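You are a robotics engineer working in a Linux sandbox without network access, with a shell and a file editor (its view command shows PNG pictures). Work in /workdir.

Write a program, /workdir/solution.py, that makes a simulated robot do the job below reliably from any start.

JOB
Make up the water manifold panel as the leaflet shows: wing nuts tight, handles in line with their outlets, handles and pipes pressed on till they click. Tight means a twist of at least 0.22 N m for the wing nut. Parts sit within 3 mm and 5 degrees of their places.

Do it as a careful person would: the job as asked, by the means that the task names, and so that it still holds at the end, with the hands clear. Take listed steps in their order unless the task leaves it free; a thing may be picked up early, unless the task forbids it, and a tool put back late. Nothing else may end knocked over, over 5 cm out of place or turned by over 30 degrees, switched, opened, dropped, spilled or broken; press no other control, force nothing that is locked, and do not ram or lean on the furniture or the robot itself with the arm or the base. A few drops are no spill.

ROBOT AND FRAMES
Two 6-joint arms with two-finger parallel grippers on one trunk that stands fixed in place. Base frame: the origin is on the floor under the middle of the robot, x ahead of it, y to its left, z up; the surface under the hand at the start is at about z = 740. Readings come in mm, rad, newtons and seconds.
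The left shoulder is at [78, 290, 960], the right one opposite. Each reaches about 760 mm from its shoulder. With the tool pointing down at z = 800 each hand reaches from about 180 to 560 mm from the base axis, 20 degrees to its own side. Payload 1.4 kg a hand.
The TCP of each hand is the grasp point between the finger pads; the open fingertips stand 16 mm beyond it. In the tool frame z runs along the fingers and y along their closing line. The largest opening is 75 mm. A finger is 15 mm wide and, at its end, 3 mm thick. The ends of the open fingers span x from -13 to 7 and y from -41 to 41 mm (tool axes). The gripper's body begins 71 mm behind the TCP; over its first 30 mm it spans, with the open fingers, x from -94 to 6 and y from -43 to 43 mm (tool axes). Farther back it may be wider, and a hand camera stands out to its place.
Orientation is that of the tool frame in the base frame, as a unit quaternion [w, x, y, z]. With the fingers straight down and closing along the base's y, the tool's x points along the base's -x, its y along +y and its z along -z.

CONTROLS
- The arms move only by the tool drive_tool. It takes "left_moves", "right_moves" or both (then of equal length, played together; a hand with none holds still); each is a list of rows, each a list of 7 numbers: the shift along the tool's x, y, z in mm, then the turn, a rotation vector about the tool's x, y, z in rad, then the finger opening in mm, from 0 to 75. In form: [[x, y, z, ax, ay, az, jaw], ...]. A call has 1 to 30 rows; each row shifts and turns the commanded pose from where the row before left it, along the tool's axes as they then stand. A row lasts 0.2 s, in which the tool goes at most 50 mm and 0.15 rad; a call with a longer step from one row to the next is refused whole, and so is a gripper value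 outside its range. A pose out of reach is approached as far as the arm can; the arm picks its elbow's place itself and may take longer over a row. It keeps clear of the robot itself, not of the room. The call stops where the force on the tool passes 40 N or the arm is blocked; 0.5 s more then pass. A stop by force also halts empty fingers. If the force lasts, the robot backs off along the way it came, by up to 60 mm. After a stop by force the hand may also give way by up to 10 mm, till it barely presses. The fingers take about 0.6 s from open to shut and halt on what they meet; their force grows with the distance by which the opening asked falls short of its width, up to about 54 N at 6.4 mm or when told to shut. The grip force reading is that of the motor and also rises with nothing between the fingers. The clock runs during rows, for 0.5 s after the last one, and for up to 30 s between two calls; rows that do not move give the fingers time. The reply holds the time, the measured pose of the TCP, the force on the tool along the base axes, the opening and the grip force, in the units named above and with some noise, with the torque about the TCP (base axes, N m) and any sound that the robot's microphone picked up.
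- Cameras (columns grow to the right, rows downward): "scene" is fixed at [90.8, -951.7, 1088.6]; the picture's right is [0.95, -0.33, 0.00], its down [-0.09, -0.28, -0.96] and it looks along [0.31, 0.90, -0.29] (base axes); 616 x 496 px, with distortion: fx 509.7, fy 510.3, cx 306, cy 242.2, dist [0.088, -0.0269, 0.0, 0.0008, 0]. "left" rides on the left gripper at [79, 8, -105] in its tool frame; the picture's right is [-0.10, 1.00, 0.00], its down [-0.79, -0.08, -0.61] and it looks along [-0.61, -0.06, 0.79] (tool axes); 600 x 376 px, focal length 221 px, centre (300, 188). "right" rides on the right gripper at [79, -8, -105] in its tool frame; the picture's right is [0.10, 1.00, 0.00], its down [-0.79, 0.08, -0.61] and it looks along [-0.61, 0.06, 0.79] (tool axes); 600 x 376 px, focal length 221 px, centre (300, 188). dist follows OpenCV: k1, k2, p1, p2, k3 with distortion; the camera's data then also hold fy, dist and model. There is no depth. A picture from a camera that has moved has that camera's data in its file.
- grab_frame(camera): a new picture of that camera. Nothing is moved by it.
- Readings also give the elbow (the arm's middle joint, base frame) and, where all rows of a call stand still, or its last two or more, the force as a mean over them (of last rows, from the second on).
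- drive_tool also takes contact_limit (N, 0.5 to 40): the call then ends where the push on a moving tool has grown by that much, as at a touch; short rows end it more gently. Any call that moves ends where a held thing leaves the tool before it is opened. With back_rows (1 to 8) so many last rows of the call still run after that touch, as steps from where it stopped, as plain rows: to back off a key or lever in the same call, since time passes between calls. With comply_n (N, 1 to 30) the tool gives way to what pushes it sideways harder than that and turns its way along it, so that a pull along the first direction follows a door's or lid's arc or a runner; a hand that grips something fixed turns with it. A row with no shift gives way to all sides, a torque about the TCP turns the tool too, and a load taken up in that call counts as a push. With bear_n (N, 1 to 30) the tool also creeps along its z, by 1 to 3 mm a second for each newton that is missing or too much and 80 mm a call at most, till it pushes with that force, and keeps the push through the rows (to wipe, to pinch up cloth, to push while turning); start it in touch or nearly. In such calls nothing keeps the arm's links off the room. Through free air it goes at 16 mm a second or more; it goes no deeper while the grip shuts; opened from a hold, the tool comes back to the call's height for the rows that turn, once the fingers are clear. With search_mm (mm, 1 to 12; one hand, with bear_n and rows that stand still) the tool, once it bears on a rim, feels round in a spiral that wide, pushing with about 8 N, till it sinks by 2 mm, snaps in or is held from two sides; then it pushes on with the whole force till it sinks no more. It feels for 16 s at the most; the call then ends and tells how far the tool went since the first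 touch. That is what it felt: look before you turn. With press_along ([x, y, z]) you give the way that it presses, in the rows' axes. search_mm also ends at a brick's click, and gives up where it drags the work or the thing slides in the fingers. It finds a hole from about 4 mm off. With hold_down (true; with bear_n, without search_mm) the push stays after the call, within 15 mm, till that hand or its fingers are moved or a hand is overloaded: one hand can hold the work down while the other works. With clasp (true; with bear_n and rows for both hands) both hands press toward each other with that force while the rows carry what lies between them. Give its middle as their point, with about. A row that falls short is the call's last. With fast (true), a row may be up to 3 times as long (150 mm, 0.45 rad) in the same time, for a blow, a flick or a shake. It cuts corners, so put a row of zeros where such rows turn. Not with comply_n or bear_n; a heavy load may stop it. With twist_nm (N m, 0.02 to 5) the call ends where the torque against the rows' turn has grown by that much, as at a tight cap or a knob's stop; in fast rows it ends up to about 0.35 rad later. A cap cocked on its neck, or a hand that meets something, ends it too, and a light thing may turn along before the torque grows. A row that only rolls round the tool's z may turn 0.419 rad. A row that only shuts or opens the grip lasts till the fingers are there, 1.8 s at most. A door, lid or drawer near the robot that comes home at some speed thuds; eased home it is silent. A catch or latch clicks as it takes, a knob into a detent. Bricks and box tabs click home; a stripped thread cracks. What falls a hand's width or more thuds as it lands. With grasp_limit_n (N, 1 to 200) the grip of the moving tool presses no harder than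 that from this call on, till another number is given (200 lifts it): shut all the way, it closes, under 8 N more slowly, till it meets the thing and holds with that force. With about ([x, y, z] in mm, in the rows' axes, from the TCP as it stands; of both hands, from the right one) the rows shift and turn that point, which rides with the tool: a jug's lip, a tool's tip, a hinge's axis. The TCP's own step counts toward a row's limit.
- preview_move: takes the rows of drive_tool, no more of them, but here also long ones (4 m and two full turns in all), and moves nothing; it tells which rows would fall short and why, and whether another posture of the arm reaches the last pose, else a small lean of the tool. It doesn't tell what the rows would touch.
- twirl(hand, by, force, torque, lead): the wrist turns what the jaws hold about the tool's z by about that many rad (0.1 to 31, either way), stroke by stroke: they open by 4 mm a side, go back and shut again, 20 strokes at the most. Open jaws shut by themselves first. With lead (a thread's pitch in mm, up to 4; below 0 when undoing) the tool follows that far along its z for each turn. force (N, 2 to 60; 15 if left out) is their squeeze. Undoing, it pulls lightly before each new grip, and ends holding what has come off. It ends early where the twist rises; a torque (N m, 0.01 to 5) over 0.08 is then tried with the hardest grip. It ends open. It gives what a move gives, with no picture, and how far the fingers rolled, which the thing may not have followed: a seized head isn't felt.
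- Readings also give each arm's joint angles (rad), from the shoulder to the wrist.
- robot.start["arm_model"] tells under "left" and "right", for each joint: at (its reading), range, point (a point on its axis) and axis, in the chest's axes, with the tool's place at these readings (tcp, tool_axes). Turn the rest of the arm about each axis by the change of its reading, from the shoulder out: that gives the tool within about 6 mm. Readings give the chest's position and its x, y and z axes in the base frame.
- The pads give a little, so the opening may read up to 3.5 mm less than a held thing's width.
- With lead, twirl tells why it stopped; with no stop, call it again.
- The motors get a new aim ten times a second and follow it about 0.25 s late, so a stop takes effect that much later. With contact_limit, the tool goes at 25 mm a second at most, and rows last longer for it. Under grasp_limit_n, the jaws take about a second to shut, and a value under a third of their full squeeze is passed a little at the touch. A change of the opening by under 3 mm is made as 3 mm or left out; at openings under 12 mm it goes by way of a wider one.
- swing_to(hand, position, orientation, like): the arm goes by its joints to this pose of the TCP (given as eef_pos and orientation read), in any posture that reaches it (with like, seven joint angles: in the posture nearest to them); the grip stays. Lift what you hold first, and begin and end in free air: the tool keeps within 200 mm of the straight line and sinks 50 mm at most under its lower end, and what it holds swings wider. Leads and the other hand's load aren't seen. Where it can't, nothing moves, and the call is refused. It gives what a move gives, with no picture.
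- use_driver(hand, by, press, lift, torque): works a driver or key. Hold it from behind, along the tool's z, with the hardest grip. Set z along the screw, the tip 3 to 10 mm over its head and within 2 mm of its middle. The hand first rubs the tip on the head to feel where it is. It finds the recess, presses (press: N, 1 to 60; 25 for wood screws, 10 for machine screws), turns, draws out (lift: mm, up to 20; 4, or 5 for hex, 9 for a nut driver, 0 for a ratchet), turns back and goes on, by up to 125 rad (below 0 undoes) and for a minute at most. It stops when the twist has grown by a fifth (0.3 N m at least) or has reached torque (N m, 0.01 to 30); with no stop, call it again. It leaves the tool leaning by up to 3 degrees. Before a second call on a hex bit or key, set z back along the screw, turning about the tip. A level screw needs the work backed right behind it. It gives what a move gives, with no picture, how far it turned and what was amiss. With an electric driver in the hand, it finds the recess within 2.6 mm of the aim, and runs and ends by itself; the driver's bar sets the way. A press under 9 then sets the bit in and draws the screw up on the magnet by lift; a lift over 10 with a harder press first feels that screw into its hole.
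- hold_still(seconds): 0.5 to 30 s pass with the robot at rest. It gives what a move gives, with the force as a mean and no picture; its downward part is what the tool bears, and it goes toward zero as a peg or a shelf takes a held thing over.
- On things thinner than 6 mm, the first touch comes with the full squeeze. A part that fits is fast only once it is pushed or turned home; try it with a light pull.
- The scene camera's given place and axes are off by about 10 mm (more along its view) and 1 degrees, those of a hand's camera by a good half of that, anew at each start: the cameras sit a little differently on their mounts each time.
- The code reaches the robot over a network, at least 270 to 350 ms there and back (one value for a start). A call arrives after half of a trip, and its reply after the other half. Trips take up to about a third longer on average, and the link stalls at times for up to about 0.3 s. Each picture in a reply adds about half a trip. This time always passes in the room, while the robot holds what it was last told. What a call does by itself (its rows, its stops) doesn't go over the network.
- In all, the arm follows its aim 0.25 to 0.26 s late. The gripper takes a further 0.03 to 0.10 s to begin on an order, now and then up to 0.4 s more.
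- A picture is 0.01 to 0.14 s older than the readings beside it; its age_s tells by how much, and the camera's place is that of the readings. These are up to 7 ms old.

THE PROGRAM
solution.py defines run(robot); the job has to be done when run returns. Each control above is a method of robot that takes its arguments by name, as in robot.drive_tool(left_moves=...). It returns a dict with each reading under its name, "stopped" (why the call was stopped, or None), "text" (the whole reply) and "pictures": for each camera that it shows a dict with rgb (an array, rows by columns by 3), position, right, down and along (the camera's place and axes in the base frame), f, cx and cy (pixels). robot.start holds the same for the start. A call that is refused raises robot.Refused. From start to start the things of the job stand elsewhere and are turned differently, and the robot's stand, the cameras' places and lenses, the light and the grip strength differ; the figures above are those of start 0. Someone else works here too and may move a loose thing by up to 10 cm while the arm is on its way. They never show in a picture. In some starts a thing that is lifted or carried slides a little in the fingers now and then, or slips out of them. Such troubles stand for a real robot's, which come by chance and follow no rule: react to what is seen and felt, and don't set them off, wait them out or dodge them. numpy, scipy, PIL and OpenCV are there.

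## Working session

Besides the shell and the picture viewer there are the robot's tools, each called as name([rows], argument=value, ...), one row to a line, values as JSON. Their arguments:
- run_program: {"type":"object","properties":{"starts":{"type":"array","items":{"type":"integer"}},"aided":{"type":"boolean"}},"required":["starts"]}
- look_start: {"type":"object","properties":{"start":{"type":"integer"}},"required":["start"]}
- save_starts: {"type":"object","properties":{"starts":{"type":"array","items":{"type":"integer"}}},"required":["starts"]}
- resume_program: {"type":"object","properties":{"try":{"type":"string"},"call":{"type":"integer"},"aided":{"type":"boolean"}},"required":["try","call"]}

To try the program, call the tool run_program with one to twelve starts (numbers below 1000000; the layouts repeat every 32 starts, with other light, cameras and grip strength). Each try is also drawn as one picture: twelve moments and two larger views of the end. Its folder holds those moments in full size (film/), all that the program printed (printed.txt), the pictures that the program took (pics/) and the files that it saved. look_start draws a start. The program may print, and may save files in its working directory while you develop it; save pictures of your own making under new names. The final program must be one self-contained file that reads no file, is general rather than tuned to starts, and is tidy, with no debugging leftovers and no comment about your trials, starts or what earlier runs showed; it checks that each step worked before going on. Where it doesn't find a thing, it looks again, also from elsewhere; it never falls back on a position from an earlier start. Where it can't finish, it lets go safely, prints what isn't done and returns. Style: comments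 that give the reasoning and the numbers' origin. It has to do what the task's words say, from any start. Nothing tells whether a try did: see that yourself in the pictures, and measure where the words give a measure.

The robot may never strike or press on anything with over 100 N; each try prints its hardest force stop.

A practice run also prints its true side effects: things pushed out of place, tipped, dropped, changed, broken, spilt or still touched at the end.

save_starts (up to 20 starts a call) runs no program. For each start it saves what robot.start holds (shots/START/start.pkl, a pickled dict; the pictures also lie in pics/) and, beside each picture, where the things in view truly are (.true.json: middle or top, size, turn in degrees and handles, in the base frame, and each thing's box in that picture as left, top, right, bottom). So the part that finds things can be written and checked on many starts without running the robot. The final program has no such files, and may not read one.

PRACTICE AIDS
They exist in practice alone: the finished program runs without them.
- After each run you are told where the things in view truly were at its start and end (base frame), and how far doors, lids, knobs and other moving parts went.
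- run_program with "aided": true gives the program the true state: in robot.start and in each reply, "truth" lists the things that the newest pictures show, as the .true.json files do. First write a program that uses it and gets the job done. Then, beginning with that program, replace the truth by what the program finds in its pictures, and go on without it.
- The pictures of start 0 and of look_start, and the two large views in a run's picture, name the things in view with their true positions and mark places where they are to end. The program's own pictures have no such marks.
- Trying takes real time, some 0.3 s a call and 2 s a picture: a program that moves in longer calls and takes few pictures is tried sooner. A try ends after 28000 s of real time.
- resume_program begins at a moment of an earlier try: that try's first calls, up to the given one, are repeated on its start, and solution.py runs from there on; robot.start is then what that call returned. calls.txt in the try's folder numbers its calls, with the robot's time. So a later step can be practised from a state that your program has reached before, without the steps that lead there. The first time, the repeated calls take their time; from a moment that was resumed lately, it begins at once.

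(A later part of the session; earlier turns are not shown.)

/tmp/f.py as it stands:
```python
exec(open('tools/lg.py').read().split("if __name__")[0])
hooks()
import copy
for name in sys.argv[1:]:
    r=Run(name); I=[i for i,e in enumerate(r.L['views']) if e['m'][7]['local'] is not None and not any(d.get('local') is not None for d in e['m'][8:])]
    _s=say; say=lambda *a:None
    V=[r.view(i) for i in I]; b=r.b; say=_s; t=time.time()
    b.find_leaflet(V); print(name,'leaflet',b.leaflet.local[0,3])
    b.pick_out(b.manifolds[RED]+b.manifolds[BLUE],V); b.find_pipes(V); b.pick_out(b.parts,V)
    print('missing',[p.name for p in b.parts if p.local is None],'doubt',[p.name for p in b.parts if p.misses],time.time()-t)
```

```bash
cd /workdir; cat src/work.py
```

```text
# ---------------------------------------------------------------- looking

class Part(Thing):
    def __init__(self, world, kind):
        super().__init__(world, kind.name, kind.shape)
        self.kind, self.seat = kind, None   # the seat is set once it is fitted
        self.way = self.width = None        # how it was last gripped, and how wide it is there
        self.home = None                    # where it lay when it was first taken up
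        self.stops = self.presses = 0       # how often it has been set down since its turn came, and pressed on
        self.baulks = 0                     # how often in a row it could not be taken up
        self.decoys = []                    # places where something else may have passed for it
        self.colour = kind.shape.stuff[0]
        self.tight, self.stalls = False, 0  # of a nut: how many strokes in a row the twist has ended,
        self.twists, self.peaks = [], [0]   # all twists that were read while it was turned, and each stroke's greatest

    def middle_at(self, T):
        return carry(T, self.shape.middle[None])[0]

    @property
    def middle(self):
        return self.middle_at(self.T)

    @property
    def exposed(self):
        """Whether it lies beside the tray, in front of which the bench ends after 40 mm."""
        return self.middle[2] < MAT_Z + 3

    def doubt(self, yaw, tilt, level, height):
        """The covariance of its pose when it may have turned about its middle and shifted."""
        A = adjoint(pose(None, self.shape.middle))
        return A @ spread(self.T[2, :3], yaw, tilt, level, height) @ A.T

    def lay(self, T, carrier, *doubt):
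        self.put(T, 0, carrier)
        self.loosen(self.doubt(*doubt))
        self.misses = 0


class Lookout:
    """The robot with all that it knows about the work, and how it comes to know it."""
    SURE, LOST = 0.55, 0.36   # a thing's share of matched edges: it is surely there; it is not
    HIGH = MAT_Z + 125        # the fingers keep above this till all tall things are found

    def __init__(self, robot):
        self.robot, self.world = robot, World()
        self.surveyed = self.troubled = False
        self.arms = left, right = [Arm(self.world, robot, hand) for hand in ('left', 'right')]
        left.other, right.other = right, left
        for arm in self.arms:   # its own fingers tell how each camera sits
            self.world.fit(View(arm, robot.start['pictures'][arm.hand]), [arm.fingers], 3, 32)
        self.panel, self.tray = Thing(self.world, 'panel', panel_shape()), Thing(self.world, 'tray', tray_shape())
        # Till it is seen, the leaflet is taken to stand right behind the tray.
        self.leaflet = Ghost(leaflet_shape(), pose(None, [190, 0, BENCH_Z - MAT_Z]), self.tray)

        def several(kind, count):
            return [Part(self.world, kind) for _ in range(count)]

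        self.manifolds = {colour: several(manifold_kind(colour), 1) for colour in (RED, BLUE)}
        self.pipes = {colour: several(pipe_kind(colour), 3) for colour in (RED, BLUE)}
        self.handles = {colour: several(handle_kind(colour), 3) for colour in (RED, BLUE)}
        self.bars, self.nuts = several(bar_kind(), 2), several(nut_kind(), 2)
        # They are sought in this order: the faint edges of the bars stand out once all else is accounted for.
        self.parts = sum([*self.manifolds.values(), *self.pipes.values(), *self.handles.values()], [])
        self.parts += self.nuts + self.bars
        Thing(self.world, 'stand', stand_shape(), 0, rough=True).local = np.eye(4)
        self.blank = self.world.save()

    def standing(self, but=()):
        """All that has been found and is not in a hand."""
        return [t for t in self.world.things() if not isinstance(t.carrier, Arm) and t not in but]

    def loose(self):
        return [part for part in self.parts if part.seat is None and part.local is not None]

    def relief(self, posts=(), but=(), more=()):
        return Relief(self.standing(but) + [self.leaflet] * (self.tray.local is not None) + list(more), posts)

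    def nearest(self, point):
        return min(self.arms, key=lambda arm: np.linalg.norm(point - arm.chain.point[0]))

    def look(self, arm, watch=None, doubt=(0.08, 0.05, 2.5, 1), turns=(0,)):
        """Takes a picture and fits all that is known to it; the watched part may have moved, or made one such turn."""
        world, view = self.world, arm.picture()
        things = self.standing() + [arm.fingers] + [arm.held] * (arm.held is not None)
        ground = [self.panel, self.tray] + [part for part in self.parts if part.seat is not None]
        before, fits = world.save(), []
        # Where the picture and the model disagree, the arm's play has flipped or the panel was shoved.
        for play, shove in ((0, 0), (4, 0), (1, 5)):
            world.restore(before)
            arm.loosen(play)
            self.panel.loosen(spread(Z, shove / 200, 0, shove, 0))
            view.report = world.fit(view, things)
            share = view.share(*ground)
            fits.append((self.SURE if share is None else share - 0.05 * len(fits), view.report, world.save()))
            if fits[-1][0] >= self.SURE:
                break
        share, view.report, after = max(fits, key=lambda fit: fit[0])
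        world.restore(after if share > self.LOST else before)
        if arm.held is not None:   # it may have slid along the pads or turned between them
            A = adjoint(inv(arm.held.local) @ pose(None, [0, 0, 8]))
            play = [0.01, 0.05, 0.01, 2.5, 0.3, 2.5] if arm.held.kind.small else [0.04, 0.2, 0.06, 3.5, 0.4, 3.5]
            good = 0.5 if arm.held.kind.small else 0.76
            self._refit(view, arm.held, A @ np.diag(np.square(play)) @ A.T, good=good)
        if watch is not None:
            self._refit(view, watch, watch.doubt(*doubt), turns)
        for thing in self.parts + [self.panel]:
            share = view.share(thing)
            if share is not None:
                thing.misses = 0 if share > self.SURE else thing.misses + (share < self.LOST)
        world.even_out(view)
        view.anchor(self.panel if self.tray.local is None else self.tray)
        return view

    def _refit(self, view, part, cov, turns=(0,), good=0.76):
        """Fits a part that matches poorly again, with more freedom, and keeps that if it is clearly better."""
        if view.share(part) is None:
            return
        (first, length), saved = view.report[part], self.world.save()
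        best = saved
        for turn in turns:
            if view.share(part) < good:   # at its true pose a part mostly matches better than this
                self.world.restore(saved)
                part.local = part.local @ pose(spin(Z, turn))
                part.loosen(cov)
                share, seen = self.world.fit(view, [part], 3).get(part, (0, 0))
                if share > max(first + 0.1, view.share(part)) and seen > max(0.7 * length, 25):
                    view.report[part], best = (share, seen), self.world.save()
        self.world.restore(best)

    def viewpoint(self, arm, target, relief, distance, low, unlike=()):
        """A near pose from which the hand's camera sees the point freely and from a new side."""
        count = 3000
        azimuth, lean, roll, u, v, far = DICE.uniform([-np.pi, 0, -np.pi, -0.3, -0.5, distance[0]],
                                                      [np.pi, 0.75, np.pi, 0.3, -0.25, distance[1]], (count, 6)).T
        R = tool(azimuth, lean, roll)
        seen = carry(arm.lens, unit(np.c_[u, v, np.ones(count)]) * far[:, None])
        T = poses(R, target - np.einsum('nij,nj->ni', R, seen))
        T = T[T[:, 2, 3] > low + 16]
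        T = T[arm.reaches(T, relief) > 0.1]
        eyes = (T @ arm.lens)[:, :3, 3]
        sights = unit(eyes - target)
        cost = np.linalg.norm((arm.chain.ik(T)[0] - arm.q) * [1, 1, 1, 0.5, 0.5, 0.3], axis=1)
        cost += 6 * (0.75 - sights[:, 2]).clip(0)
        for sight in unlike:
            cost += 6 * (0.65 - np.linalg.norm(sights - sight, axis=1)).clip(0)
        cost += 3 * Relief(self.standing(self.parts)).hides(eyes, target, 8, 3)   # a rim hides what lies against it
        best = np.argsort(cost)[:300]
        best = best[(arm.clearance(T[best], relief) > arm.CLEAR) & ~relief.hides(eyes[best], target)]
        return T[best[0]] if len(best) else None

    def park(self, arm):
        if abs(arm.q - arm.rest).max() > 0.2:
            arm.go(arm.true(arm.rest), self.relief(), 0)

    def visit(self, arm, target, distance, low, unlike=()):
        """Takes the camera to where it sees the point, from farther off if need be; tells whether it could."""
        self.park(arm.other)
        relief = self.relief(arm.other.column)
        sights = [unit(view.camera[:3, 3] - target) for view in unlike]
        for more in (0, 70, 160):
            T = self.viewpoint(arm, target, relief, np.add(distance, more), low, sights)
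            if T is not None and arm.way_to(arm.reading(T), relief) is not None:
                arm.go(T, relief)
                return True
        return False

    def inspect(self, target, above, count=2, **how):
        """Looks closely at a point from so many sides, with the fingers at least so far above it."""
        arm, views = self.nearest(target), []
        for _ in range(count):
            if self.visit(arm, target, (165, 200), target[2] + above, views):
                views.append(self.look(arm, **how))
        return views

    def find_panel(self, arm, fresh):
        """Finds the panel by its two strips and looks at it till the arm's errors are known."""
        self.park(arm.other)
        good, tried = [], []
        for turn in range(16):
            if fresh:   # from about 300 mm out the camera sees up to the leaflet; the arm pans till the strips show
                azimuth = -arm.side * (0.65, 1.0, 0.3, 1.3, 0)[turn % 5]
                p = arm.chain.point[0] + spin(UP, azimuth) @ [(330, 270, 360, 300)[turn // 5], 0, 0]
                arm.go(pose(tool(azimuth, 0.05), [p[0], p[1], MAT_Z + 240]), self.relief(arm.other.column))
            elif not self.visit(arm, self.panel.T[:3, 3], (260, 330) if good else (320, 380), self.HIGH, tried[-3:]):
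                continue
            view, saved = arm.picture(), self.world.save()
            strips = find_strips(view)
            if strips and fresh:
                hot, cold = strips
                T = pose(spin(UP, np.arctan2(*(hot - cold)[1::-1])), (hot + cold) / 2 - 4 * UP)
                self.panel.put(T, spread(Z, 0.2, 0.001, 40, 0.1))
            if strips and len(good) < 2:
                pin(self.world, view, self.panel, [[108.2, 0, 4], [-108.2, 0, 4]], strips, 4)
            unsure = not (strips or good)   # then the arm's errors may put the edges 10 degrees off
            if strips or not fresh:
                view.report = self.world.fit(view, [self.panel, arm.fingers], 3, 40 if unsure else 18)
            if (view.share(self.panel) or 0) > 0.5 + 0.12 * unsure:
                fresh = False
                self.world.even_out(view)
                good.append(view)
            else:
                self.world.restore(saved)
            if not fresh:
                view.anchor(self.panel)
                tried.append(view)
            if len(good) == 4:
                return
        raise Trouble('the %s camera does not find the panel' % arm.hand)

    def track_panel(self, view):
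        """Fits the panel and all that is on it from random places within the 10 cm by which it may have been moved."""
        things = [thing for thing in self.standing() if self.panel in (thing, thing.carrier)]
        self.world.fit(view, [self.tray, view.limb.fingers])
        T, saved = self.panel.T, self.world.save()
        best = self.SURE, saved
        for k in range(60):
            shift = spin(UP, 2.4 * k) @ X * 16 * k ** 0.5   # a sunflower's spiral covers the ground evenly
            self.world.restore(saved)
            guess = moved(T @ pose(spin(Z, DICE.normal() * min(k / 50, 0.1))), shift)
            self.panel.put(guess, spread(Z, 0.12, 0.002, 16, 0.2))
            view.report = self.world.fit(view, [self.panel], 3, 34)
            if (view.share(self.panel) or 0) > self.LOST:
                view.report = self.world.fit(view, things + [self.tray])
                best = max(best, (view.share(*things) or 0, self.world.save()), key=lambda fit: fit[0])
            if best[0] > 0.7:
                break
        self.world.restore(best[1])
        return best[0] > self.SURE

    def find_panel_again(self):
        arm, views = self.nearest(self.panel.T[:3, 3]), []
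        for _ in range(4):
            if self.visit(arm, self.panel.T[:3, 3], (300, 360), self.HIGH + 40, views):
                views.append(arm.picture())
                found = self.track_panel(views[-1])
                views[-1].anchor(self.tray)
                if found:
                    self.panel.misses = 0
                    return self.inspect(self.panel.T[:3, 3], 130)
        raise Trouble('I do not find the panel again')

    def find_tray(self, arm):
        """The panel lies about in the tray's middle; the mat's rim tells where exactly."""
        T = moved(self.panel.T, (MAT_Z - BOARD_Z) * UP)
        for turn in range(6):
            guess = pose(self.panel.T[:3, :3] @ spin(Z, np.pi * (self.panel.T[0, 0] < 0)), T[:3, 3])
            point = carry(guess, np.array([[-40 + 15 * turn, arm.side * 230, 0]]))[0]
            if self.visit(arm, point, (290, 350), self.HIGH):
                view, saved = arm.picture(), self.world.save()
                self.world.fit(view, [self.panel, arm.fingers])
                self.tray.put(guess, spread(Z, 0.06, 0.001, 15 + 10 * turn, 0.3))
                view.report = self.world.fit(view, [self.tray, self.panel], 4, 50)
                if (view.share(self.tray) or 0) > 0.55:   # from afar, a rim's two edges pass for each other
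                    return self.tray.loosen(spread(Z, 0.005, 0, 8, 0))
                self.world.restore(saved)
        raise Trouble('I do not find the tray')

    def find_leaflet(self, views):
        """The leaflet's foot is where the bench's wood ends behind the tray."""
        grid = np.mgrid[190:300:3, -150:151:10, 0:1][..., 0].transpose(1, 2, 0) + (BENCH_Z - MAT_Z) * UP
        wood = clues(views, self.standing(), WOOD, carry(self.tray.T, grid)).mean(1)
        self.leaflet.local[0, 3] = grid[np.argmax(wood <= 0.5 * wood.max()), 0, 0] - 3

    def recognise(self, part, views, point, reach):
        """How well the pictures show such a part near the point, its pose there, and whether it leans."""
        search = Search(views, part.kind, point, reach, self.standing([part]))
        if not search.patches:
            return 0, None, False
        T, leans = search.lying(part.kind.rests + part.kind.odd_rests * (part.home is not None))
        if any(np.linalg.norm(part.middle_at(T) - decoy) < part.shape.radius + 10 for decoy in part.decoys):
            return 0, None, False
        return search.share(T) * (0.93 if leans else 1), T, leans

    def accept(self, part, share, T, leans):
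        if share > part.kind.least:
            part.lay(T, self.tray, 0.05, 0.1 if leans else 0.015, 1.5, 1.5 if leans else 0.4)
            part.misses = 2 * (leans or share < part.kind.least + 0.08)   # then it wants a closer look
        return share > part.kind.least

    def reconsider(self, part, view):
        """From afar one side of a handle may pass for another; a close picture overrules that if it is clear."""
        search = Search([view], part.kind, part.middle, 6, self.standing([part]))
        if search.patches:
            T, leans = search.lying(part.kind.rests)
            if T[:3, 2] @ part.T[:3, 2] < 0.5 and search.share(T) > max(search.share(part.T), part.kind.least) + 0.05:
                self.accept(part, search.share(T), T, leans)

    def hunches(self, kind, views, count):
        """The places that most likely hold an unknown part of this kind."""
        places = np.mgrid[-230:250:4, -520:521:4, 0:1][..., 0].transpose(1, 2, 0)
        grid = carry(self.tray.T, places)
        grid[..., 2] = Relief(self.standing()).top(grid) + min(kind.shape.radius / 3, 20 if kind.mass else 8)
        density = clues(views, self.standing(), kind.pattern.own, grid)
        density[(places[..., 0] > self.leaflet.local[0, 3] - 10) & (abs(places[..., 1]) < 260)] = 0
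        density[(abs(places[..., :2]) > [165, 400]).any(2)] *= 0.6   # the room beyond the bench shows there too
        density = cv2.GaussianBlur(density, (0, 0), kind.shape.radius / 11)
        peaks = (density == cv2.dilate(density, np.ones((int(kind.shape.radius / 4) * 2 + 1,) * 2))) & (density > 0.03)
        return grid[peaks][np.argsort(-density[peaks])[:count]]

    def finds(self, part, views, count):
        """The best likenesses of so many parts of this kind that these pictures show, as recognise gives them."""
        kind, found = part.kind, []
        for point in self.hunches(kind, views, 2 * count + 3):
            found.append(self.recognise(part, views, point, 8 + kind.shape.radius / 3))
            if sum(share > kind.least + 0.1 for share, _, _ in found) == count:
                break
        return sorted((find for find in found if find[0]), key=lambda find: -find[0])

    def vacant(self, part, T):
        return all(np.linalg.norm(part.middle_at(T) - other.middle) > 14
                   for other in self.parts if other.local is not None)

    def pick_out(self, views):
        """Finds in these pictures the parts that are still missing."""
        self.find_pipes(views)
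        for kind in dict.fromkeys(part.kind for part in self.parts if part.local is None):
            missing = [part for part in self.parts if part.kind is kind and part.local is None]
            for share, T, leans in self.finds(missing[0], views, len(missing)):
                if missing and self.vacant(missing[0], T) and self.accept(missing[0], share, T, leans):
                    missing.pop(0)

    def find_pipes(self, views):
        """Which colour of pipe stands in each of the tray's blocks, if any."""
        # Half of the points lie on its axis and half on its wall, as from above the axis shows only the dark bore.
        points = np.array([spin(UP, 2.4 * k) @ [7 * (k % 2), 0, 26 + k] for k in range(60)])
        for x, y in [(x, side * y) for x, y in RACK for side in (1, -1)]:
            T = self.tray.T @ pose(None, [x, y, 0])
            shares = {colour: clues(views, [self.panel, self.tray], colour, carry(T, points)).mean()
                      for colour in self.pipes}
            colour = max(shares, key=shares.get)
            missing = [pipe for pipe in self.pipes[colour] if pipe.local is None]
            known = any(np.linalg.norm(part.middle - T[:3, 3] - 45 * UP) <= 20 for part in self.loose())
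            if missing and shares[colour] > 0.35 and not known:
                missing[0].lay(T, self.tray, 0.01, 0.015, 1, 0.3)

    def stations(self, arm):
        """Points that together show one arm's half of the tray and the bench; first the blocks, which fix the tray."""
        places = (90, 370), (-110, 360), (-130, 220), (-150, 70), (30, 240), (150, 60)
        return carry(self.tray.T, np.array([(x, arm.side * y, 0) for x, y in places]))

    def survey(self):
        """Calibrates each arm on the panel and looks over its half of the tray."""
        views = []
        if self.troubled:   # begin afresh, with the other arm
            self.world.restore(self.blank)
            self.arms.reverse()
        for arm in self.arms:
            arm.jaw = 0.0   # shut fingers hide least
            self.find_panel(arm, self.panel.local is None)
            if self.tray.local is None:
                self.find_tray(arm)
            own = []
            for point in self.stations(arm):
                if self.visit(arm, point, (235, 280), self.HIGH, own[-1:]):
                    own.append(self.look(arm))
            views += own
        self.find_leaflet(views)
        for _ in range(2):   # the second time, the parts found so far no longer draw the eye
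            self.pick_out(views)
        self.surveyed = True
        for part in self.parts:   # sought now, so that nothing is set down on it
            with suppress(Trouble):
                if part.local is None:
                    self.locate(part)

    def confirm(self, part, point):
        """Looks closely for the part at a point; it stays an obstacle there while the hand is near."""
        views = self.inspect(point, 30 + part.shape.radius / 2)
        part.local = None
        self.find_pipes(views)
        if part.local is None:
            self.accept(part, *self.recognise(part, views, point, 8 + part.shape.radius / 4))
        part.misses = 0
        return views

    def follow_up(self, part, views, tried):
        """Looks closely at the best likeness of the part in these pictures; at a faint one only once."""
        self.find_pipes(views)
        for share, T, _ in self.finds(part, views, 1) if part.local is None else ():
            point = part.middle_at(T)
            fresh = all(np.linalg.norm(point - other) > 20 for other in tried)
            if share > part.kind.least - 0.15 * fresh and self.vacant(part, T):
                tried.append(point)
                part.lay(T, self.tray, 0.05, 0.05, 1.5, 1)
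                return self.confirm(part, point)
        return []

    def locate(self, part):
        """Finds a part anew: where I last had it, then round that place, then all over the bench."""
        last, views, tried = self.panel.T[:3, 3], [], []
        if part.local is not None:
            last, views = part.middle, self.confirm(part, part.middle)
        ring = list(np.append(last[:2], MAT_Z) + spin(UP, np.arange(4) * np.pi / 2) @ [70, 0, 0]) * bool(views)
        # The outer ones lie just beyond the rims, and are seen from above or from outside.
        corners = carry(self.tray.T, np.array([(x, y, 0) for x in (-150, 0, 150) for y in (-412, -170, 170, 412)]))
        rest = [*corners, *self.stations(self.arms[0]), *self.stations(self.arms[1])]
        rest.sort(key=lambda point: np.linalg.norm(point - last))
        for point in ring + rest + [None]:
            if part.local is None and views:
                views += self.follow_up(part, views[-4:], tried)
            if part.local is not None:
                return
            if point is not None and self.visit(self.nearest(point), point, (210, 260), self.HIGH - 20, views[-1:]):
                views.append(self.look(self.nearest(point)))
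        part.decoys.clear()
        raise Trouble('I do not find a %s' % part.name)

    def review(self, wanted):
        """Finds the wanted part if it is missing, and every loose one that is not where I thought."""
        if self.panel.misses >= 2:
            self.find_panel_again()
        for part in [part for part in self.loose() if part.misses >= 2 and part is not wanted]:
            with suppress(Trouble):   # it is sought again when its turn comes
                self.locate(part)
        if wanted.local is not None and wanted.baulks >= 4:
            wanted.decoys.append(wanted.middle)
            wanted.local, wanted.baulks = None, 0
        if wanted.local is None or wanted.misses >= 2:
            self.locate(wanted)
```

```bash
cd /workdir; for f in space arm; do diff -u bak/ctx19a/$f.py src/$f.py; done | head -150; cat src/arm.py
```

```text
--- bak/ctx19a/space.py	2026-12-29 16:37:14.502466063 +0000
+++ src/space.py	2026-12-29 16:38:22.023895788 +0000
@@ -9,16 +9,22 @@
     for z in (15.5, 13, 10, 6, 2, -3, -8, -14, -20, -27, -34, -40, -47, -54, -61):
         x0, x1, y0, y1 = (np.interp(-z, -sections[:, 0], column) for column in sections.T[1:])
         outline = [(x, y) for x in np.linspace(x0, x1, int((x1 - x0) / (7 - z / 8)) + 2) for y in (y0, y1)]
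-        outline += [(x0, y) for y in np.linspace(y0, y1, int((y1 - y0) / 12) + 2)[1:-1]]   # no valve stem may slip between
+        # The narrow sides get points too, so that no valve stem slips between them.
+        outline += [(x0, y) for y in np.linspace(y0, y1, int((y1 - y0) / 12) + 2)[1:-1]]
         rows += [(x, side * y, z, side) for x, y in outline for side in (1, -1)]
-    rows += [(x, y, -71, 0) for x in np.linspace(-94, 6, 7) for y in np.linspace(-43, 43, 7) if abs(x + 44) > 40 or y % 43 == 0]
-    rows += [(x, y, z, 0) for z in (-86, -101) for x in np.linspace(-94, 6, 6) for y in np.linspace(-46, 46, 6) if max(abs(x + 44), abs(y)) > 45]
+    rows += [(x, y, -71, 0) for x in np.linspace(-94, 6, 7) for y in np.linspace(-43, 43, 7)   # the gripper's body
+             if abs(x + 44) > 40 or y % 43 == 0]
+    rows += [(x, y, z, 0) for z in (-86, -101) for x in np.linspace(-94, 6, 6) for y in np.linspace(-46, 46, 6)
+             if max(abs(x + 44), abs(y)) > 45]
     rows += [(x, y, -110, 0) for x in (18, 32, 46, 60) for y in (-9, 9)]   # the camera's stalk, and the camera
-    rows += [(92 + x, y, -116 + z, 0) for x, z in ((-17, 0), (-9, 15), (9, 15), (17, 0), (5, -17)) for y in (-17, 0, 17)]
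-    rows += [(38 * np.cos(a) - 44, 38 * np.sin(a), z, 0) for z in (-120, -145, -170, -198) for a in np.arange(10) * np.pi / 5]   # its motor
+    rows += [(92 + x, y, -116 + z, 0) for x, z in ((-17, 0), (-9, 15), (9, 15), (17, 0), (5, -17))
+             for y in (-17, 0, 17)]
+    rows += [(38 * np.cos(a) - 44, 38 * np.sin(a), z, 0) for z in (-120, -145, -170, -198)   # the gripper's motor
+             for a in np.arange(10) * np.pi / 5]
     rows = np.array(rows, 'f4')
     # The hand is placed by its tips to about a millimetre, and turned to about three degrees.
-    return rows[:, :3], rows[:, 3:] * np.array([0, 0.5, 0], 'f4'), (1 + np.hypot(rows[:, 0] - 1, rows[:, 2] - 15.5) / 17).clip(0, 10)
+    margins = (1 + np.hypot(rows[:, 0] - 1, rows[:, 2] - 15.5) / 17).clip(0, 10)
+    return rows[:, :3], rows[:, 3:] * np.array([0, 0.5, 0], 'f4'), margins
 
 
 SKIN, SKIN_OPENS, SKIN_MARGIN = _hand_points()
@@ -44,7 +50,8 @@
             self._draw(rod(NONE, 2, p[:2], 125, 0, 1400), np.eye(4))
         maps = [height]
         for r in range(int(self.STEPS[-1])):
-            height = cv2.dilate(height, cv2.getStructuringElement(cv2.MORPH_RECT if r % 3 == 1 else cv2.MORPH_CROSS, (3, 3)))
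+            brush = cv2.MORPH_RECT if r % 3 == 1 else cv2.MORPH_CROSS   # in turn, they widen it about evenly
+            height = cv2.dilate(height, cv2.getStructuringElement(brush, (3, 3)))
             if r + 1 in self.STEPS:
                 maps.append(height)
         self.maps = np.array(maps).reshape(len(maps), -1)
--- bak/ctx19a/arm.py	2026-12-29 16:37:14.502524266 +0000
+++ src/arm.py	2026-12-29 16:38:22.024120328 +0000
@@ -107,14 +107,16 @@
         return reply['stopped']
 
     def _call(self, rows, **how):
-        return self._note(self.robot.drive_tool(**{self.hand + '_moves': [[*map(float, row), self.jaw] for row in rows]}, **how))
+        moves = {self.hand + '_moves': [[*map(float, row), self.jaw] for row in rows]}
+        return self._note(self.robot.drive_tool(**moves, **how))
 
     def take_aim(self):
         """Names the aim outright, where the tool stands: rows only add to it, and a stop leaves it unknown."""
         aim = self.chain.fk(self.q + self.sag(self.q))
         with suppress(self.robot.Refused):
-            self._note(self.robot.swing_to(hand=self.hand, position=aim[:3, 3].tolist(), like=self.reply[self.hand + '_joint angles'],
-                                           orientation=np.roll(Rot.from_matrix(aim[:3, :3]).as_quat(), 1).tolist()))
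+            orientation = np.roll(Rot.from_matrix(aim[:3, :3]).as_quat(), 1).tolist()
+            self._note(self.robot.swing_to(hand=self.hand, position=aim[:3, 3].tolist(), orientation=orientation,
+                                           like=self.reply[self.hand + '_joint angles']))
             self.aim = aim
 
     def drive(self, aims, rest=0, **how):
@@ -146,7 +148,7 @@
         return self.drive(between(self.aim, self.chain.fk(self.reading(T) + self.lead), step, 0.1), rest, **how)
 
     def follow(self, way, **how):
-        """Moves along a curve from where it stands; the aim leads each joint by its friction, so that it keeps to it."""
+        """Moves along a curve from where it stands; the aim leads each joint by its friction, to keep to it."""
         q = np.array([self.q] + [self.reading(T) for T in way])
         leads = 0.8 * abs(self.FRICTION) * np.tanh(np.gradient(q, axis=0) / 0.004)
         leads[0] *= 0.5
@@ -185,8 +187,10 @@
         (elbow, joint, motor), (pitch, swing) = self.chain.point[2:5], self.chain.axis[3:5]
         outward = swing * np.sign(swing @ (motor - joint))
         forearm = carry(F[0], joint + np.outer([-0.1, 0, 0.1, 0.2, 0.35], elbow - joint))
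-        motor = carry(F[1], motor + np.array([(a, b, c) for a in (0, 32) for b in (-15, 15) for c in (-15, 15)]) @ [outward, pitch, np.cross(pitch, swing)])
-        return np.minimum((forearm[..., 2] - relief.top(forearm, -2)).min(1) - 50, (motor[..., 2] - relief.top(motor, -1)).min(1) - 27)
+        corners = np.array([(a, b, c) for a in (0, 32) for b in (-15, 15) for c in (-15, 15)])
+        motor = carry(F[1], motor + corners @ [outward, pitch, np.cross(pitch, swing)])
+        return np.minimum((forearm[..., 2] - relief.top(forearm, -2)).min(1) - 50,
+                          (motor[..., 2] - relief.top(motor, -1)).min(1) - 27)
 
     def reaches(self, T, relief):
         """The room to the joints' limits at these poses; below 0 also where the arm comes too low,


# ---------------------------------------------------------------- moving

class Trouble(Exception):
    """A step did not work; the message says how."""


class Slipped(Trouble):
    """What the hand held is gone."""


def tool(azimuth, lean, roll=0):
    """The fingers lean from straight down toward the azimuth, and the hand is rolled about them."""
    return spin(UP, azimuth) @ spin([0, -1, 0], lean) @ spin(UP, roll) @ DOWN


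def poses(R, p):
    T = np.zeros(np.broadcast_shapes(R.shape[:-2], np.shape(p)[:-1]) + (4, 4))
    T[..., :3, :3], T[..., :3, 3], T[..., 3, 3] = R, p, 1
    return T


def moved(T, shift):
    return poses(T[..., :3, :3], T[..., :3, 3] + shift)


def backed(T, way):
    return moved(T, -way * T[..., :3, 2])


def apart(A, B):
    """The distance and the angle between two poses."""
    return np.linalg.norm(A[:3, 3] - B[:3, 3]), np.linalg.norm(rotvec(A[:3, :3].T @ B[:3, :3]))


def blend(A, B, shares):
    v = rotvec(A[:3, :3].T @ B[:3, :3])
    return [pose(A[:3, :3] @ rot(v * t), A[:3, 3] + (B[:3, 3] - A[:3, 3]) * t) for t in shares]


def between(A, B, step, turn):
    """Poses from A to B; the last steps shrink, since a joint that stops from speed overshoots by chance."""
    distance, angle = apart(A, B)
    rows, steps = max(distance / step, angle / turn), [min(1.5 / step, 1)]
    while sum(steps) < rows:
        steps.append(min(steps[-1] * 1.7, 1))
    return blend(A, B, np.cumsum(steps[::-1]) / sum(steps))


class Arm(Limb):
    """Poses given to it are true ones; its aim is the pose last commanded, in the readings' terms."""
    # By how much the aim may lead each joint before it turns, in rad, by the readings. The elbow's
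    # sign is opposite so that, in a tremor, it takes back most of what the shoulder moves the hand.
    FRICTION = np.array([3.5, 9, -10, 12, 12, 14]) / 1000
    SOFT = np.array([3, 2.8, 2.2, 55, 47, 45]) / 1000   # rad by which each joint lags for a N m, likewise
    TREMOR = np.array([3, -2.8, 2.5, -2.1, 1.7, -1.4, 1.1, -0.9, 0])
    CLEAR = 10   # mm that a travelling hand keeps beyond its margins, as it trails and cuts corners

    def __init__(self, world, robot, hand):
        super().__init__(world, robot.start, hand)
        self.robot, self.side = robot, 1 if hand == 'left' else -1
        self.aim, self.jaw = read_pose(robot.start, hand), 75.0
        self.other, self.reply, self.sounds = None, robot.start, ''
        self.hold(None)
        self.rest = np.array([-1.05, -0.2, 1.9, 1.35, np.pi / 2, 0])   # hand down, out at its own side

    @property
    def read(self):
        return self.chain.fk(self.q)

    @property
    def lead(self):
        return self.chain.ik(self.aim)[0] - self.q

    @property
    def column(self):
        return self.chain.point[0], self.T[:3, 3]

    @property
    def parked(self):
        return self.chain.point[0], self.chain.fk(self.rest)[:3, 3]

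    @property
    def force(self):
        return np.linalg.norm(self.reply.get(self.hand + '_mean force', self.reply[self.hand + '_force']))

    def hold(self, part):
        self.held, self.trim = part, 0
        self.bear(0)

    def bear(self, push):
        """From now on the tool is to push straight down with so many N: that counts as a load below zero."""
        self.load, self._T = (self.held.kind.mass if self.held else 0) - push / 9.81, None

    def sag(self, q):
        """By how much the aim must lead each joint to bear the load."""
        p, axes, T = self._joints(q)
        point = carry(T @ self.held.local, self.held.shape.middle[None]) if self.held else T[:3, 3]
        return self.trim + self.SOFT * (np.cross(point - p, 9.81e-3 * self.load * UP) * axes).sum(1)

    def _note(self, reply):
        self.sounds += str(reply.get('heard', ''))
        for arm in self, self.other:
            arm.reply = reply
            arm.set(arm.chain.ik(read_pose(reply, arm.hand))[0], reply[arm.hand + '_opening'])
        return reply['stopped']

    def _call(self, rows, **how):
        moves = {self.hand + '_moves': [[*map(float, row), self.jaw] for row in rows]}
        return self._note(self.robot.drive_tool(**moves, **how))

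    def take_aim(self):
        """Names the aim outright, where the tool stands: rows only add to it, and a stop leaves it unknown."""
        aim = self.chain.fk(self.q + self.sag(self.q))
        with suppress(self.robot.Refused):
            orientation = np.roll(Rot.from_matrix(aim[:3, :3]).as_quat(), 1).tolist()
            self._note(self.robot.swing_to(hand=self.hand, position=aim[:3, 3].tolist(), orientation=orientation,
                                           like=self.reply[self.hand + '_joint angles']))
            self.aim = aim

    def drive(self, aims, rest=0, **how):
        """Runs through these aims and rests; returns why it was stopped, if it was."""
        rows, reached = [], [self.aim]
        for a, b in zip([self.aim, *aims], aims):   # a row may go 50 mm and 0.15 rad
            for aim in blend(a, b, np.linspace(0, 1, int(max(np.divide(apart(a, b), (49, 0.149)))) + 2)[1:]):
                step = inv(reached[-1]) @ aim   # the robot takes a row to 0.1 mm; the next one makes up the rest
                rows.append(np.r_[step[:3, 3].round(1), rotvec(step[:3, :3]).round(4)])
                reached.append(reached[-1] @ nudge(np.roll(rows[-1], 3)))
        rows += [np.zeros(6)] * rest
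        for first in range(0, len(rows), 30):
            stopped = self._call(rows[first:first + 30], **how)
            self.aim = reached[:first + 31][-1]
            if stopped:   # the arm falls back to where it was stopped, and about there lies its new aim
                self._call(np.zeros((2, 6)))
                self.aim = self.read
            if self.held is not None and self.jaw == 0 and self.opening < 0.6 * self.held.width - 2:
                raise Slipped('the %s slipped out of the fingers' % self.held.name)
            if stopped:
                return stopped

    def grip(self, opening):
        self.jaw = float(np.clip(opening, 0, 75))
        self.drive([], 2)

    def line(self, T, step=10, rest=1, **how):
        """Goes straight to a pose, keeping the lead that the aim has over the soft joints."""
        return self.drive(between(self.aim, self.chain.fk(self.reading(T) + self.lead), step, 0.1), rest, **how)

    def follow(self, way, **how):
        """Moves along a curve from where it stands; the aim leads each joint by its friction, to keep to it."""
        q = np.array([self.q] + [self.reading(T) for T in way])
        leads = 0.8 * abs(self.FRICTION) * np.tanh(np.gradient(q, axis=0) / 0.004)
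        leads[0] *= 0.5
        return self.drive(self.chain.fk(q + leads), 1, **how)

    def relax(self):
        """Takes the aim back to where the tool is, so that it no longer pushes."""
        T = self.T
        self.bear(0)
        q = self.reading(T)
        if abs((self.q + self.lead - q) / self.FRICTION).max() > 1:
            self.drive(between(self.aim, self.chain.fk(q), 12, 0.1), 1)

    def settle(self, T, shake=3):
        """Goes to a pose exactly: a dying tremor of the aim leaves each joint in the middle of its friction."""
        q = self.reading(T)
        goal = self.chain.fk(q + self.sag(q))
        way = between(self.aim, goal, 6, 0.09) + [goal] * 4
        tremor = np.r_[np.zeros(max(len(way) - len(self.TREMOR), 0)), self.TREMOR.clip(-shake, shake)]
        q = self.chain.ik(np.array(way + [goal] * (len(tremor) - len(way))))[0]
        stopped = self.drive(self.chain.fk(q + np.outer(tremor, self.FRICTION)))
        if stopped:
            raise Trouble('the %s arm was %s' % (self.hand, stopped))

    def line_up(self, T, shake=2.5):
        """Settles in free air till the joints happen to stop right, and learns how a heavy load drags on them."""
        for _ in range(4):
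            self.settle(T, shake)
            self.trim += 0.6 * (self.reading(T) - self.q) * (self.load > 0)
            if np.less(apart(self.T, T), (1.3, 0.017)).all():
                break

    def headroom(self, T, relief):
        """How far the forearm and the wrist's motor, 58 mm across, stay beyond 12 mm over all that is there."""
        F = [self._base() @ F for F in self.chain.frames(self.chain.ik(inv(self._base()) @ T)[0])[2:4]]
        (elbow, joint, motor), (pitch, swing) = self.chain.point[2:5], self.chain.axis[3:5]
        outward = swing * np.sign(swing @ (motor - joint))
        forearm = carry(F[0], joint + np.outer([-0.1, 0, 0.1, 0.2, 0.35], elbow - joint))
        corners = np.array([(a, b, c) for a in (0, 32) for b in (-15, 15) for c in (-15, 15)])
        motor = carry(F[1], motor + corners @ [outward, pitch, np.cross(pitch, swing)])
        return np.minimum((forearm[..., 2] - relief.top(forearm, -2)).min(1) - 50,
                          (motor[..., 2] - relief.top(motor, -1)).min(1) - 27)

    def reaches(self, T, relief):
        """The room to the joints' limits at these poses; below 0 also where the arm comes too low,
        or where the fingers' roots, which the robot reckons as wide open, come near its stand."""
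        room = self.room(T)
        roots = carry(inv(self._base()) @ T, np.array([(x, y, -62) for x in (-92, 6) for y in (-68, 68)]))
        room[(roots[..., ::2] < np.add(relief.STAND, 5)).all(2).any(1)] = -1
        near = np.nonzero(room > 0)[0]
        room[near[self.headroom(T[near], relief) < 0]] = -1
        return room

    def clearance(self, T, relief):
        """How far the arm and what it holds stay beyond their margins at each of these poses."""
        clear = (relief.gap(carry(T.astype('f4'), skin(max(self.opening, self.jaw))), 1) - SKIN_MARGIN).min(1)
        if self.held is not None:
            clear = np.minimum(clear, relief.gap(carry(T @ self.held.local, self.held.shape.points), 1).min(1) - 2)
        return np.minimum(clear, self.headroom(T, relief) + 5)

    def way_out(self, q, relief):
        """Joint angles along the straight line by which the hand gets from q into free air: back, or up with a load."""
        T, way = self.true(q), np.arange(0, 80, 3)
        T = moved(T, np.outer(way, -T[:3, 2] if self.held is None else UP))
        clear, room = self.clearance(T, relief), self.room(T)
        able = np.cumprod((clear > min(clear[0], 3) - 1.5) & (room > min(room[0], 0.03) - 0.01))
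        last = np.where(able, clear.clip(None, self.CLEAR) - way / 50, -99).argmax()
        return self.chain.ik(inv(self._base()) @ T[:last + 1])[0] - self._bend(q)

    def way_to(self, q, relief):
        """A free way to q in three legs: out, across by the joints with the shoulder raised as needed, and in.

        Returns the joint angles along it and the share of full speed at each, or None."""
        out, into = self.way_out(self.q, relief), self.way_out(q, relief)[::-1]
        t, ways = np.linspace(0, 1, 121)[:, None], []
        for lift, early in [(0, 0)] + [(lift, early) for lift in (0.06, 0.15, 0.3, 0.5) for early in (0, 0.15)]:
            along = np.clip((t - early) / (1 - 2 * early), 0, 1)
            way = out[-1] + (into[0] - out[-1]) * along
            way[:, 1] -= lift * np.sin(np.pi * np.minimum(np.minimum(t, 1 - t) * 2, 0.5))[:, 0]
            T = self._base() @ self.chain.fk(way + self._bend(self.q) * (1 - along) + self._bend(q) * along)
            clear = self.clearance(T, relief)
            ends, gone = clear[[0, -1]], np.linalg.norm(T[:, None, :3, 3] - T[[0, -1], :3, 3], axis=2)
            if (clear > (np.minimum(ends, 3) - 1.5 + gone / 20).min(1).clip(None, 4)).all():
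                spare = (clear - (ends - 1.5 + gone / 3).min(1).clip(None, self.CLEAR)).min()
                ways.append((spare - lift, way, clear))
                if spare >= 0:
                    break
        if ways:
            _, way, clear = max(ways, key=lambda way: way[0])
            pace = np.r_[[0.25] * len(out), np.interp(clear, [3, self.CLEAR + 2], [0.3, 1]), [0.25] * len(into)]
            return np.vstack([out, way, into]), pace

    def go(self, T, relief, rest=3):
        """Takes the hand through free air to a pose."""
        self.take_aim()
        q = self.reading(T)
        plan = self.way_to(q, relief)
        if plan is None:
            raise Trouble('no free way for the %s arm' % self.hand)
        way, pace = plan
        A = self.chain.fk(way)
        turns = np.arccos(np.clip((np.einsum('nij,nij->n', A[1:, :3, :3], A[:-1, :3, :3]) - 1) / 2, -1, 1))
        steps = np.r_[0, np.maximum(np.linalg.norm(np.diff(A[:, :3, 3], axis=0), axis=1) / 36, turns / 0.13)] + 1e-6
        gone = np.cumsum(steps)   # in rows at full speed; the pace takes about three rows to change
        rows = np.cumsum(steps / (pace + 0.45 * abs(gone - gone[:, None])).min(1))
        way += self.lead + np.outer(gone / gone[-1], self.sag(q) - self.lead)
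        at = np.linspace(0, rows[-1], int(rows[-1]) + 2)[1:]
        stopped = self.drive(self.chain.fk(np.array([np.interp(at, rows, joint) for joint in way.T]).T), rest)
        # Friction alone reads up to about 15 N; more than that, with the aim well ahead, is a touch.
        if self.force > 17 and abs((self.lead - self.sag(q)) / self.FRICTION).max() > 2.5:
            self.relax()
            stopped = 'it touched something'
        if stopped or apart(self.T, T)[0] > 25:
            raise Trouble('the %s arm fell short: %s' % (self.hand, stopped))

    def picture(self):
        """A picture at rest. It goes with fresh readings, as its own given place strays from them by up to 3 mm."""
        self.drive([], 1)
        reply = self.robot.grab_frame(camera=self.hand)
        self.sounds += str(reply.get('heard', ''))
        self.age()
        return View(self, reply['pictures'][self.hand])
```

```bash
cd /workdir; cat exp/full.py; sed -n 30,100p src/kin.py; head -20 src/solid.py; head -30 src/shapes.py
```

```text
_print = print; SEAT = [None]; NSTEP = [0]; TROUBLES = []
def rel(b, part):
    """truth of the part in the true panel's frame (middle), yaw and tilt"""
    T = b.robot.truth or []; P = [t for t in T if 'panel' in t['name']]
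    if P: b.true_panel = P[0]
    if not hasattr(b, 'true_panel'): return ''
    P = b.true_panel; words = part.name.split(); c = [t for t in T if all(w in t['name'] for w in words)]
    if not c: return ''
    R = spin(UP, np.radians(P['yaw'] + 90)); mine = carry(inv(b.panel.T), part.middle[None])[0]
    f = lambda t: (np.array(t['centre']) - [*P['centre'][:2], 772]) @ R
    t = min(c, key=lambda t: np.linalg.norm(f(t) - mine))
    return 'true-est %s yaw %d tilt %d' % ((f(t) - mine).round(1), (t['yaw'] - P['yaw'] + 90) % 180 - 90, t['tilt']) if np.linalg.norm(f(t) - mine) < 30 else 'true?'
def ms(b, part, seat): s, t, y = b.miss(part, seat); return '%s t%.1f y%.1f' % (s.round(1), t, y)
def job_hooks():
    global print
    def print(*a):
        say('PRINT', *a); TROUBLES.append(' '.join(map(str, a)).replace('Trouble: ', '')[:70])
    NOTE.append(lambda b, arm: (ms(b, arm.held, SEAT[0]) + ' ' + rel(b, arm.held)) if arm.held is not None and SEAT[0] is not None else rel(b, WATCH[0] or arm.held) if WATCH[0] or arm.held else '')
    @hook(Job, 'attempt')
    def _(f, b, step, *a):
        say('STEP', step.__name__, *[getattr(x, 'name', '') for x in a[:1]]); ok = f(b, step, *a)
        if ok and step.__name__ != 'park': NSTEP[0] += 1; mark(b, '%02d' % NSTEP[0])
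        dump()
        if len(TROUBLES) >= MOST[0] or os.path.exists('/workdir/STOP') or os.path.exists('STOP'): raise KeyboardInterrupt
        return ok
    @hook(Hands, 'route')
    def _(f, b, part, *a):
        t = time.time(); r = f(b, part, *a)
        say('ROUTE', part.name, part.middle.round(), 'tilt %.0f cost %.1f' % (np.degrees(np.arccos(part.T[2, 2].clip(-1, 1))), r.cost), r.arm.hand, 'w', part.kind.width[r.way], 'd', part.kind.depth[r.way], 'lean', np.degrees([lean_of(part.T @ r.pick), lean_of(r.target @ r.hold)]).round(), 'goal', r.goal, r.target[:3, 3].round(), '%.0fs' % (time.time() - t)); return r
    @hook(Hands, 'shove')
    def _(f, b, part): say('SHOVE', part.name, part.middle.round()); f(b, part); say('SHOVED', part.middle.round())
    @hook(Hands, 'take')
    def _(f, b, r): SEAT[0] = None; ROUTE[0] = r; f(b, r); ROUTE[0] = None
    @hook(Arm, 'grip')
    def _(f, a, o):
        r = ROUTE[0]; e = err(a.T, r.part.T @ r.pick) if r and o == 0 else None; f(a, o)
        if e is not None: say(' grip', e, a.opening)
    @hook(Hands, 'offer')
    def _(f, b, arm, seat, mouth): SEAT[0] = seat; f(b, arm, seat, mouth)
    @hook(Arm, 'settle')
    def _(f, a, T, shake=3):
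        f(a, T, shake)
        if shake < 2: say(' down' if shake else ' press', ms(BENCH[0], a.held, SEAT[0]) if SEAT[0] is not None and a.held else err(a.T, T), 'push %.0f' % (((a.held.kind.mass if a.held else 0) - a.load) * 9.81), 'F', a.reply.get(a.hand + '_mean force', a.reply[a.hand + '_force']), a.sounds)
        else: say(' settle', a.hand[0], err(a.T, T), 'lead', ((a.lead - a.sag(a.q)) * 1000).round(), *(['trim', (a.trim * np.ones(6) * 1000).round()] if a.load > 0 else []))
    @hook(Arm, 'take_aim')
    def _(f, a):
        T, t = a.T, a.reply['time']; f(a)
        if apart(T, a.T)[0] > 3 or a.reply['time'] == t: say(' AIM moved', err(a.T, T), a.reply['time'] - t)
    @hook(Job, 'check')
    def _(f, b, part, seat, *a): say('CHECK', part.name, ms(b, part, seat), rel(b, part)); f(b, part, seat, *a)
    @hook(Job, 'plan_stroke')
    def _(f, b, nut, snug):
        p = f(b, nut, snug); PLAN[0] = '%s w%.0f d%.0f lean %.0f plan %.2f' % (p[0].hand[0], nut.kind.width[p[1]], nut.kind.depth[p[1]], np.degrees(lean_of(nut.T @ p[2])), p[3][-1]); return p
    @hook(Job, 'stroke')
    def _(f, b, nut, snug):
        FOLLOW[0] = ''; out = f(b, nut, snug); say('STROKE', PLAN[0], out, 'z %.1f' % (inv(b.panel.T) @ nut.T)[2, 3], FOLLOW[0]); return out
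    @hook(Arm, 'follow')
    def _(f, a, way, **how):
        out = f(a, way, **how); FOLLOW[0] += ' %.0fN/%.2f' % (np.linalg.norm(a.reply[a.hand + '_force']), a.reply[a.hand + '_ft_torque'][2]); return out
MOST = [14]; RESUME = [None]; ROUTE = [None]; PLAN = [None]; FOLLOW = ['']
MORE.append(job_hooks)
def experiment(robot):
    try:
        if RESUME[0]: NSTEP[0] = int(RESUME[0][-6:-4]); resumed(robot, RESUME[0], Job).build()
        else: RUN(robot)
    except KeyboardInterrupt: _print('ABORTED')
    finally: _print(len(TROUBLES) - 1, 'troubles:', '; '.join(TROUBLES[:6] + TROUBLES[6:][-2:]))
UP = np.array([0., 0, 1])


def spin(axis, angle):
    """Rotation matrices about one unit axis (Rodrigues), for any shape of angles."""
    K = np.cross(np.eye(3), axis)
    a = np.asarray(angle, float)[..., None, None]
    return np.eye(3) + np.sin(a) * K + (1 - np.cos(a)) * (K @ K)


class Chain:
    """One arm's nominal kinematics, from robot.start['arm_model']."""
    REAL = [0, 1, 3, 4, 5, 6]   # the model's third joint has no range

    def __init__(self, start, hand):
        m = start['arm_model'][hand]
        chest = np.array(start['chest position'], float)
        self.at = np.array(m['at'])[self.REAL]
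        self.lo, self.hi = np.array(m['range'])[self.REAL].T
        self.point = np.array(m['point'])[self.REAL] + chest
        self.axis = unit(np.array(m['axis'])[self.REAL])
        self.home = pose(Rot.from_matrix(np.array(m['tool_axes']).T).as_matrix(), m['tcp'] + chest)
        P, A = self.point, self.axis
        wrist = P[5] + A[5] * ((P[4] - P[5]) @ A[5])
        self.wrist = (inv(self.home) @ np.append(wrist, 1))[:3]
        self.links = np.linalg.norm([P[2] - P[1], P[3] - P[2], wrist - P[3]], axis=1)
        self.shoulder = np.linalg.norm((P[1] - P[0])[:2]), P[1, 2]
        radial = np.cross(A[1], UP)
        self.sense = np.sign([A[0, 2], 1, 1, 1, A[4] @ radial, A[5] @ self.home[:3, 2]])
        self.zero = self.at - self.sense * self._angles(self.home)[0]

    def frames(self, q):
        """The motion of each link from the model's posture, for joint angles (..., 6)."""
        q = np.asarray(q, float)
        T, out = np.eye(4), []
        for j in range(6):
            S = np.zeros(q.shape[:-1] + (4, 4))
            S[..., :3, :3] = R = spin(self.axis[j], q[..., j] - self.at[j])
            S[..., :3, 3] = self.point[j] - R @ self.point[j]
            S[..., 3, 3] = 1
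            T = T @ S
            out.append(T)
        return out

    def fk(self, q):
        return self.frames(q)[-1] @ self.home

    def _angles(self, T):
        R, p = T[..., :3, :3], T[..., :3, 3]
        w = p + R @ self.wrist - self.point[0] * [1, 1, 0]
        az = np.arctan2(w[..., 1], w[..., 0])
        out = np.stack([np.cos(az), np.sin(az), 0 * az], -1)
        side = np.cross(UP, out)
        sx, sy, sz = np.moveaxis(np.einsum('...i,...ij->...j', side, R), -1, 0)
        pitch = np.pi - np.arctan2((R[..., 2] * out).sum(-1), -R[..., 2, 2])
        a, b, c = self.links
        r = np.hypot(w[..., 0], w[..., 1]) - self.shoulder[0] - c * np.sin(pitch)
        h = w[..., 2] - self.shoulder[1] - c * np.cos(pitch)
        span = np.hypot(r, h)
        bend = np.arccos(np.clip((span ** 2 - a * a - b * b) / (2 * a * b), -1, 1))
        lift = np.arctan2(r, h) - np.arctan2(b * np.sin(bend), a + b * np.cos(bend))
        q = [az, lift, bend, pitch - lift - bend, np.arcsin(np.clip(sz, -1, 1)), np.arctan2(sx, sy)]
        return np.stack(q, -1), a + b - span

    def ik(self, T):
        """Joint angles for tool poses (..., 4, 4), and the room left to the nearest limit in rad.

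        The stretched elbow counts as a limit, at 100 mm of spare reach to the radian."""
        q, spare = self._angles(T)
        q = self.zero + self.sense * q
        return q, np.minimum(np.minimum(q - self.lo, self.hi - q).min(-1), spare / 100)


# ---------------------------------------------------------------- solids

NONE, RED, BLUE, WOOD, MAT, GREY, STEEL, BRASS, BLACK, HOLE, HAND = range(11)


def carry(T, points):
    return points @ np.swapaxes(T[..., :3, :3], -1, -2) + T[..., None, :3, 3]


class Solid:
    """A convex solid between two rings of corners."""
    SPACING = 1.5   # mm between edge samples: about two pixels at the fingertips

    def __init__(self, stuff, lower, upper):
        self.stuff = stuff
        a, b = np.array(lower, float), np.array(upper, float)
        self.corners = np.vstack([a, b])
        n = len(a)


# ---------------------------------------------------------------- the parts
# All sizes are the parts' own, in mm, measured in close pictures of them.

BENCH_Z = 740            # the surface under the hands, from the job's sheet
MAT_Z = BENCH_Z + 14     # the tray's mat
BOARD_Z = MAT_Z + 18     # the top of the panel's board
SEAT_X, SEAT_Z = 30, 25  # a seated manifold's axis, from the middle of the board's top
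STUD_Y, STUD_TOP, BAR_Z = 92, 66, 40
BRANCHES = (-50, 0, 50)  # along the manifold
STEM_X, STEM_FOOT, STEM_TOP = 37, 14.4, 25.7   # from the manifold's axis
SOCKET_X, SOCKET_TOP, SOCKET_DEPTH = 78, 32, 20
PIPE_LENGTH = 90
RACK = [(x, 346) for x in (5, 65, 125)]   # the pipes' blocks, from the tray's middle, on either side


def panel_shape():
    """x points to the hot strip, y to the lettering; the origin is the middle of the board's top."""
    parts = [box(WOOD, -130, 130, -135, 135, -18, 0),
             box(RED, 95.4, 121, -75, 75, 0, 5.7), box(BLUE, -121, -95.4, -75, 75, 0, 5.7)]
    for s in (1, -1):
        ys = s * 84.2, s * 100.1
        parts += [box(GREY, -56, 56, *ys, 0, 10), box(GREY, -12, 12, s * 101, s * 107, 0, 47.5),
                  prism(GREY, 1, [(-14.2, 10), (14.2, 10), (14.2, 25), (12.5, 29), (-12.5, 29), (-14.2, 25)], *ys),
                  rod(STEEL, 2, (0, s * STUD_Y), 2.9, 29, STUD_TOP, sides=12)]
        parts += [prism(GREY, 1, [(k * 46, 10), (k * 56, 10), (k * 56, 28.8), (k * 48, 28.8), (k * 46, 25)], *ys)
                  for k in (1, -1)]
    return Shape(parts)
```

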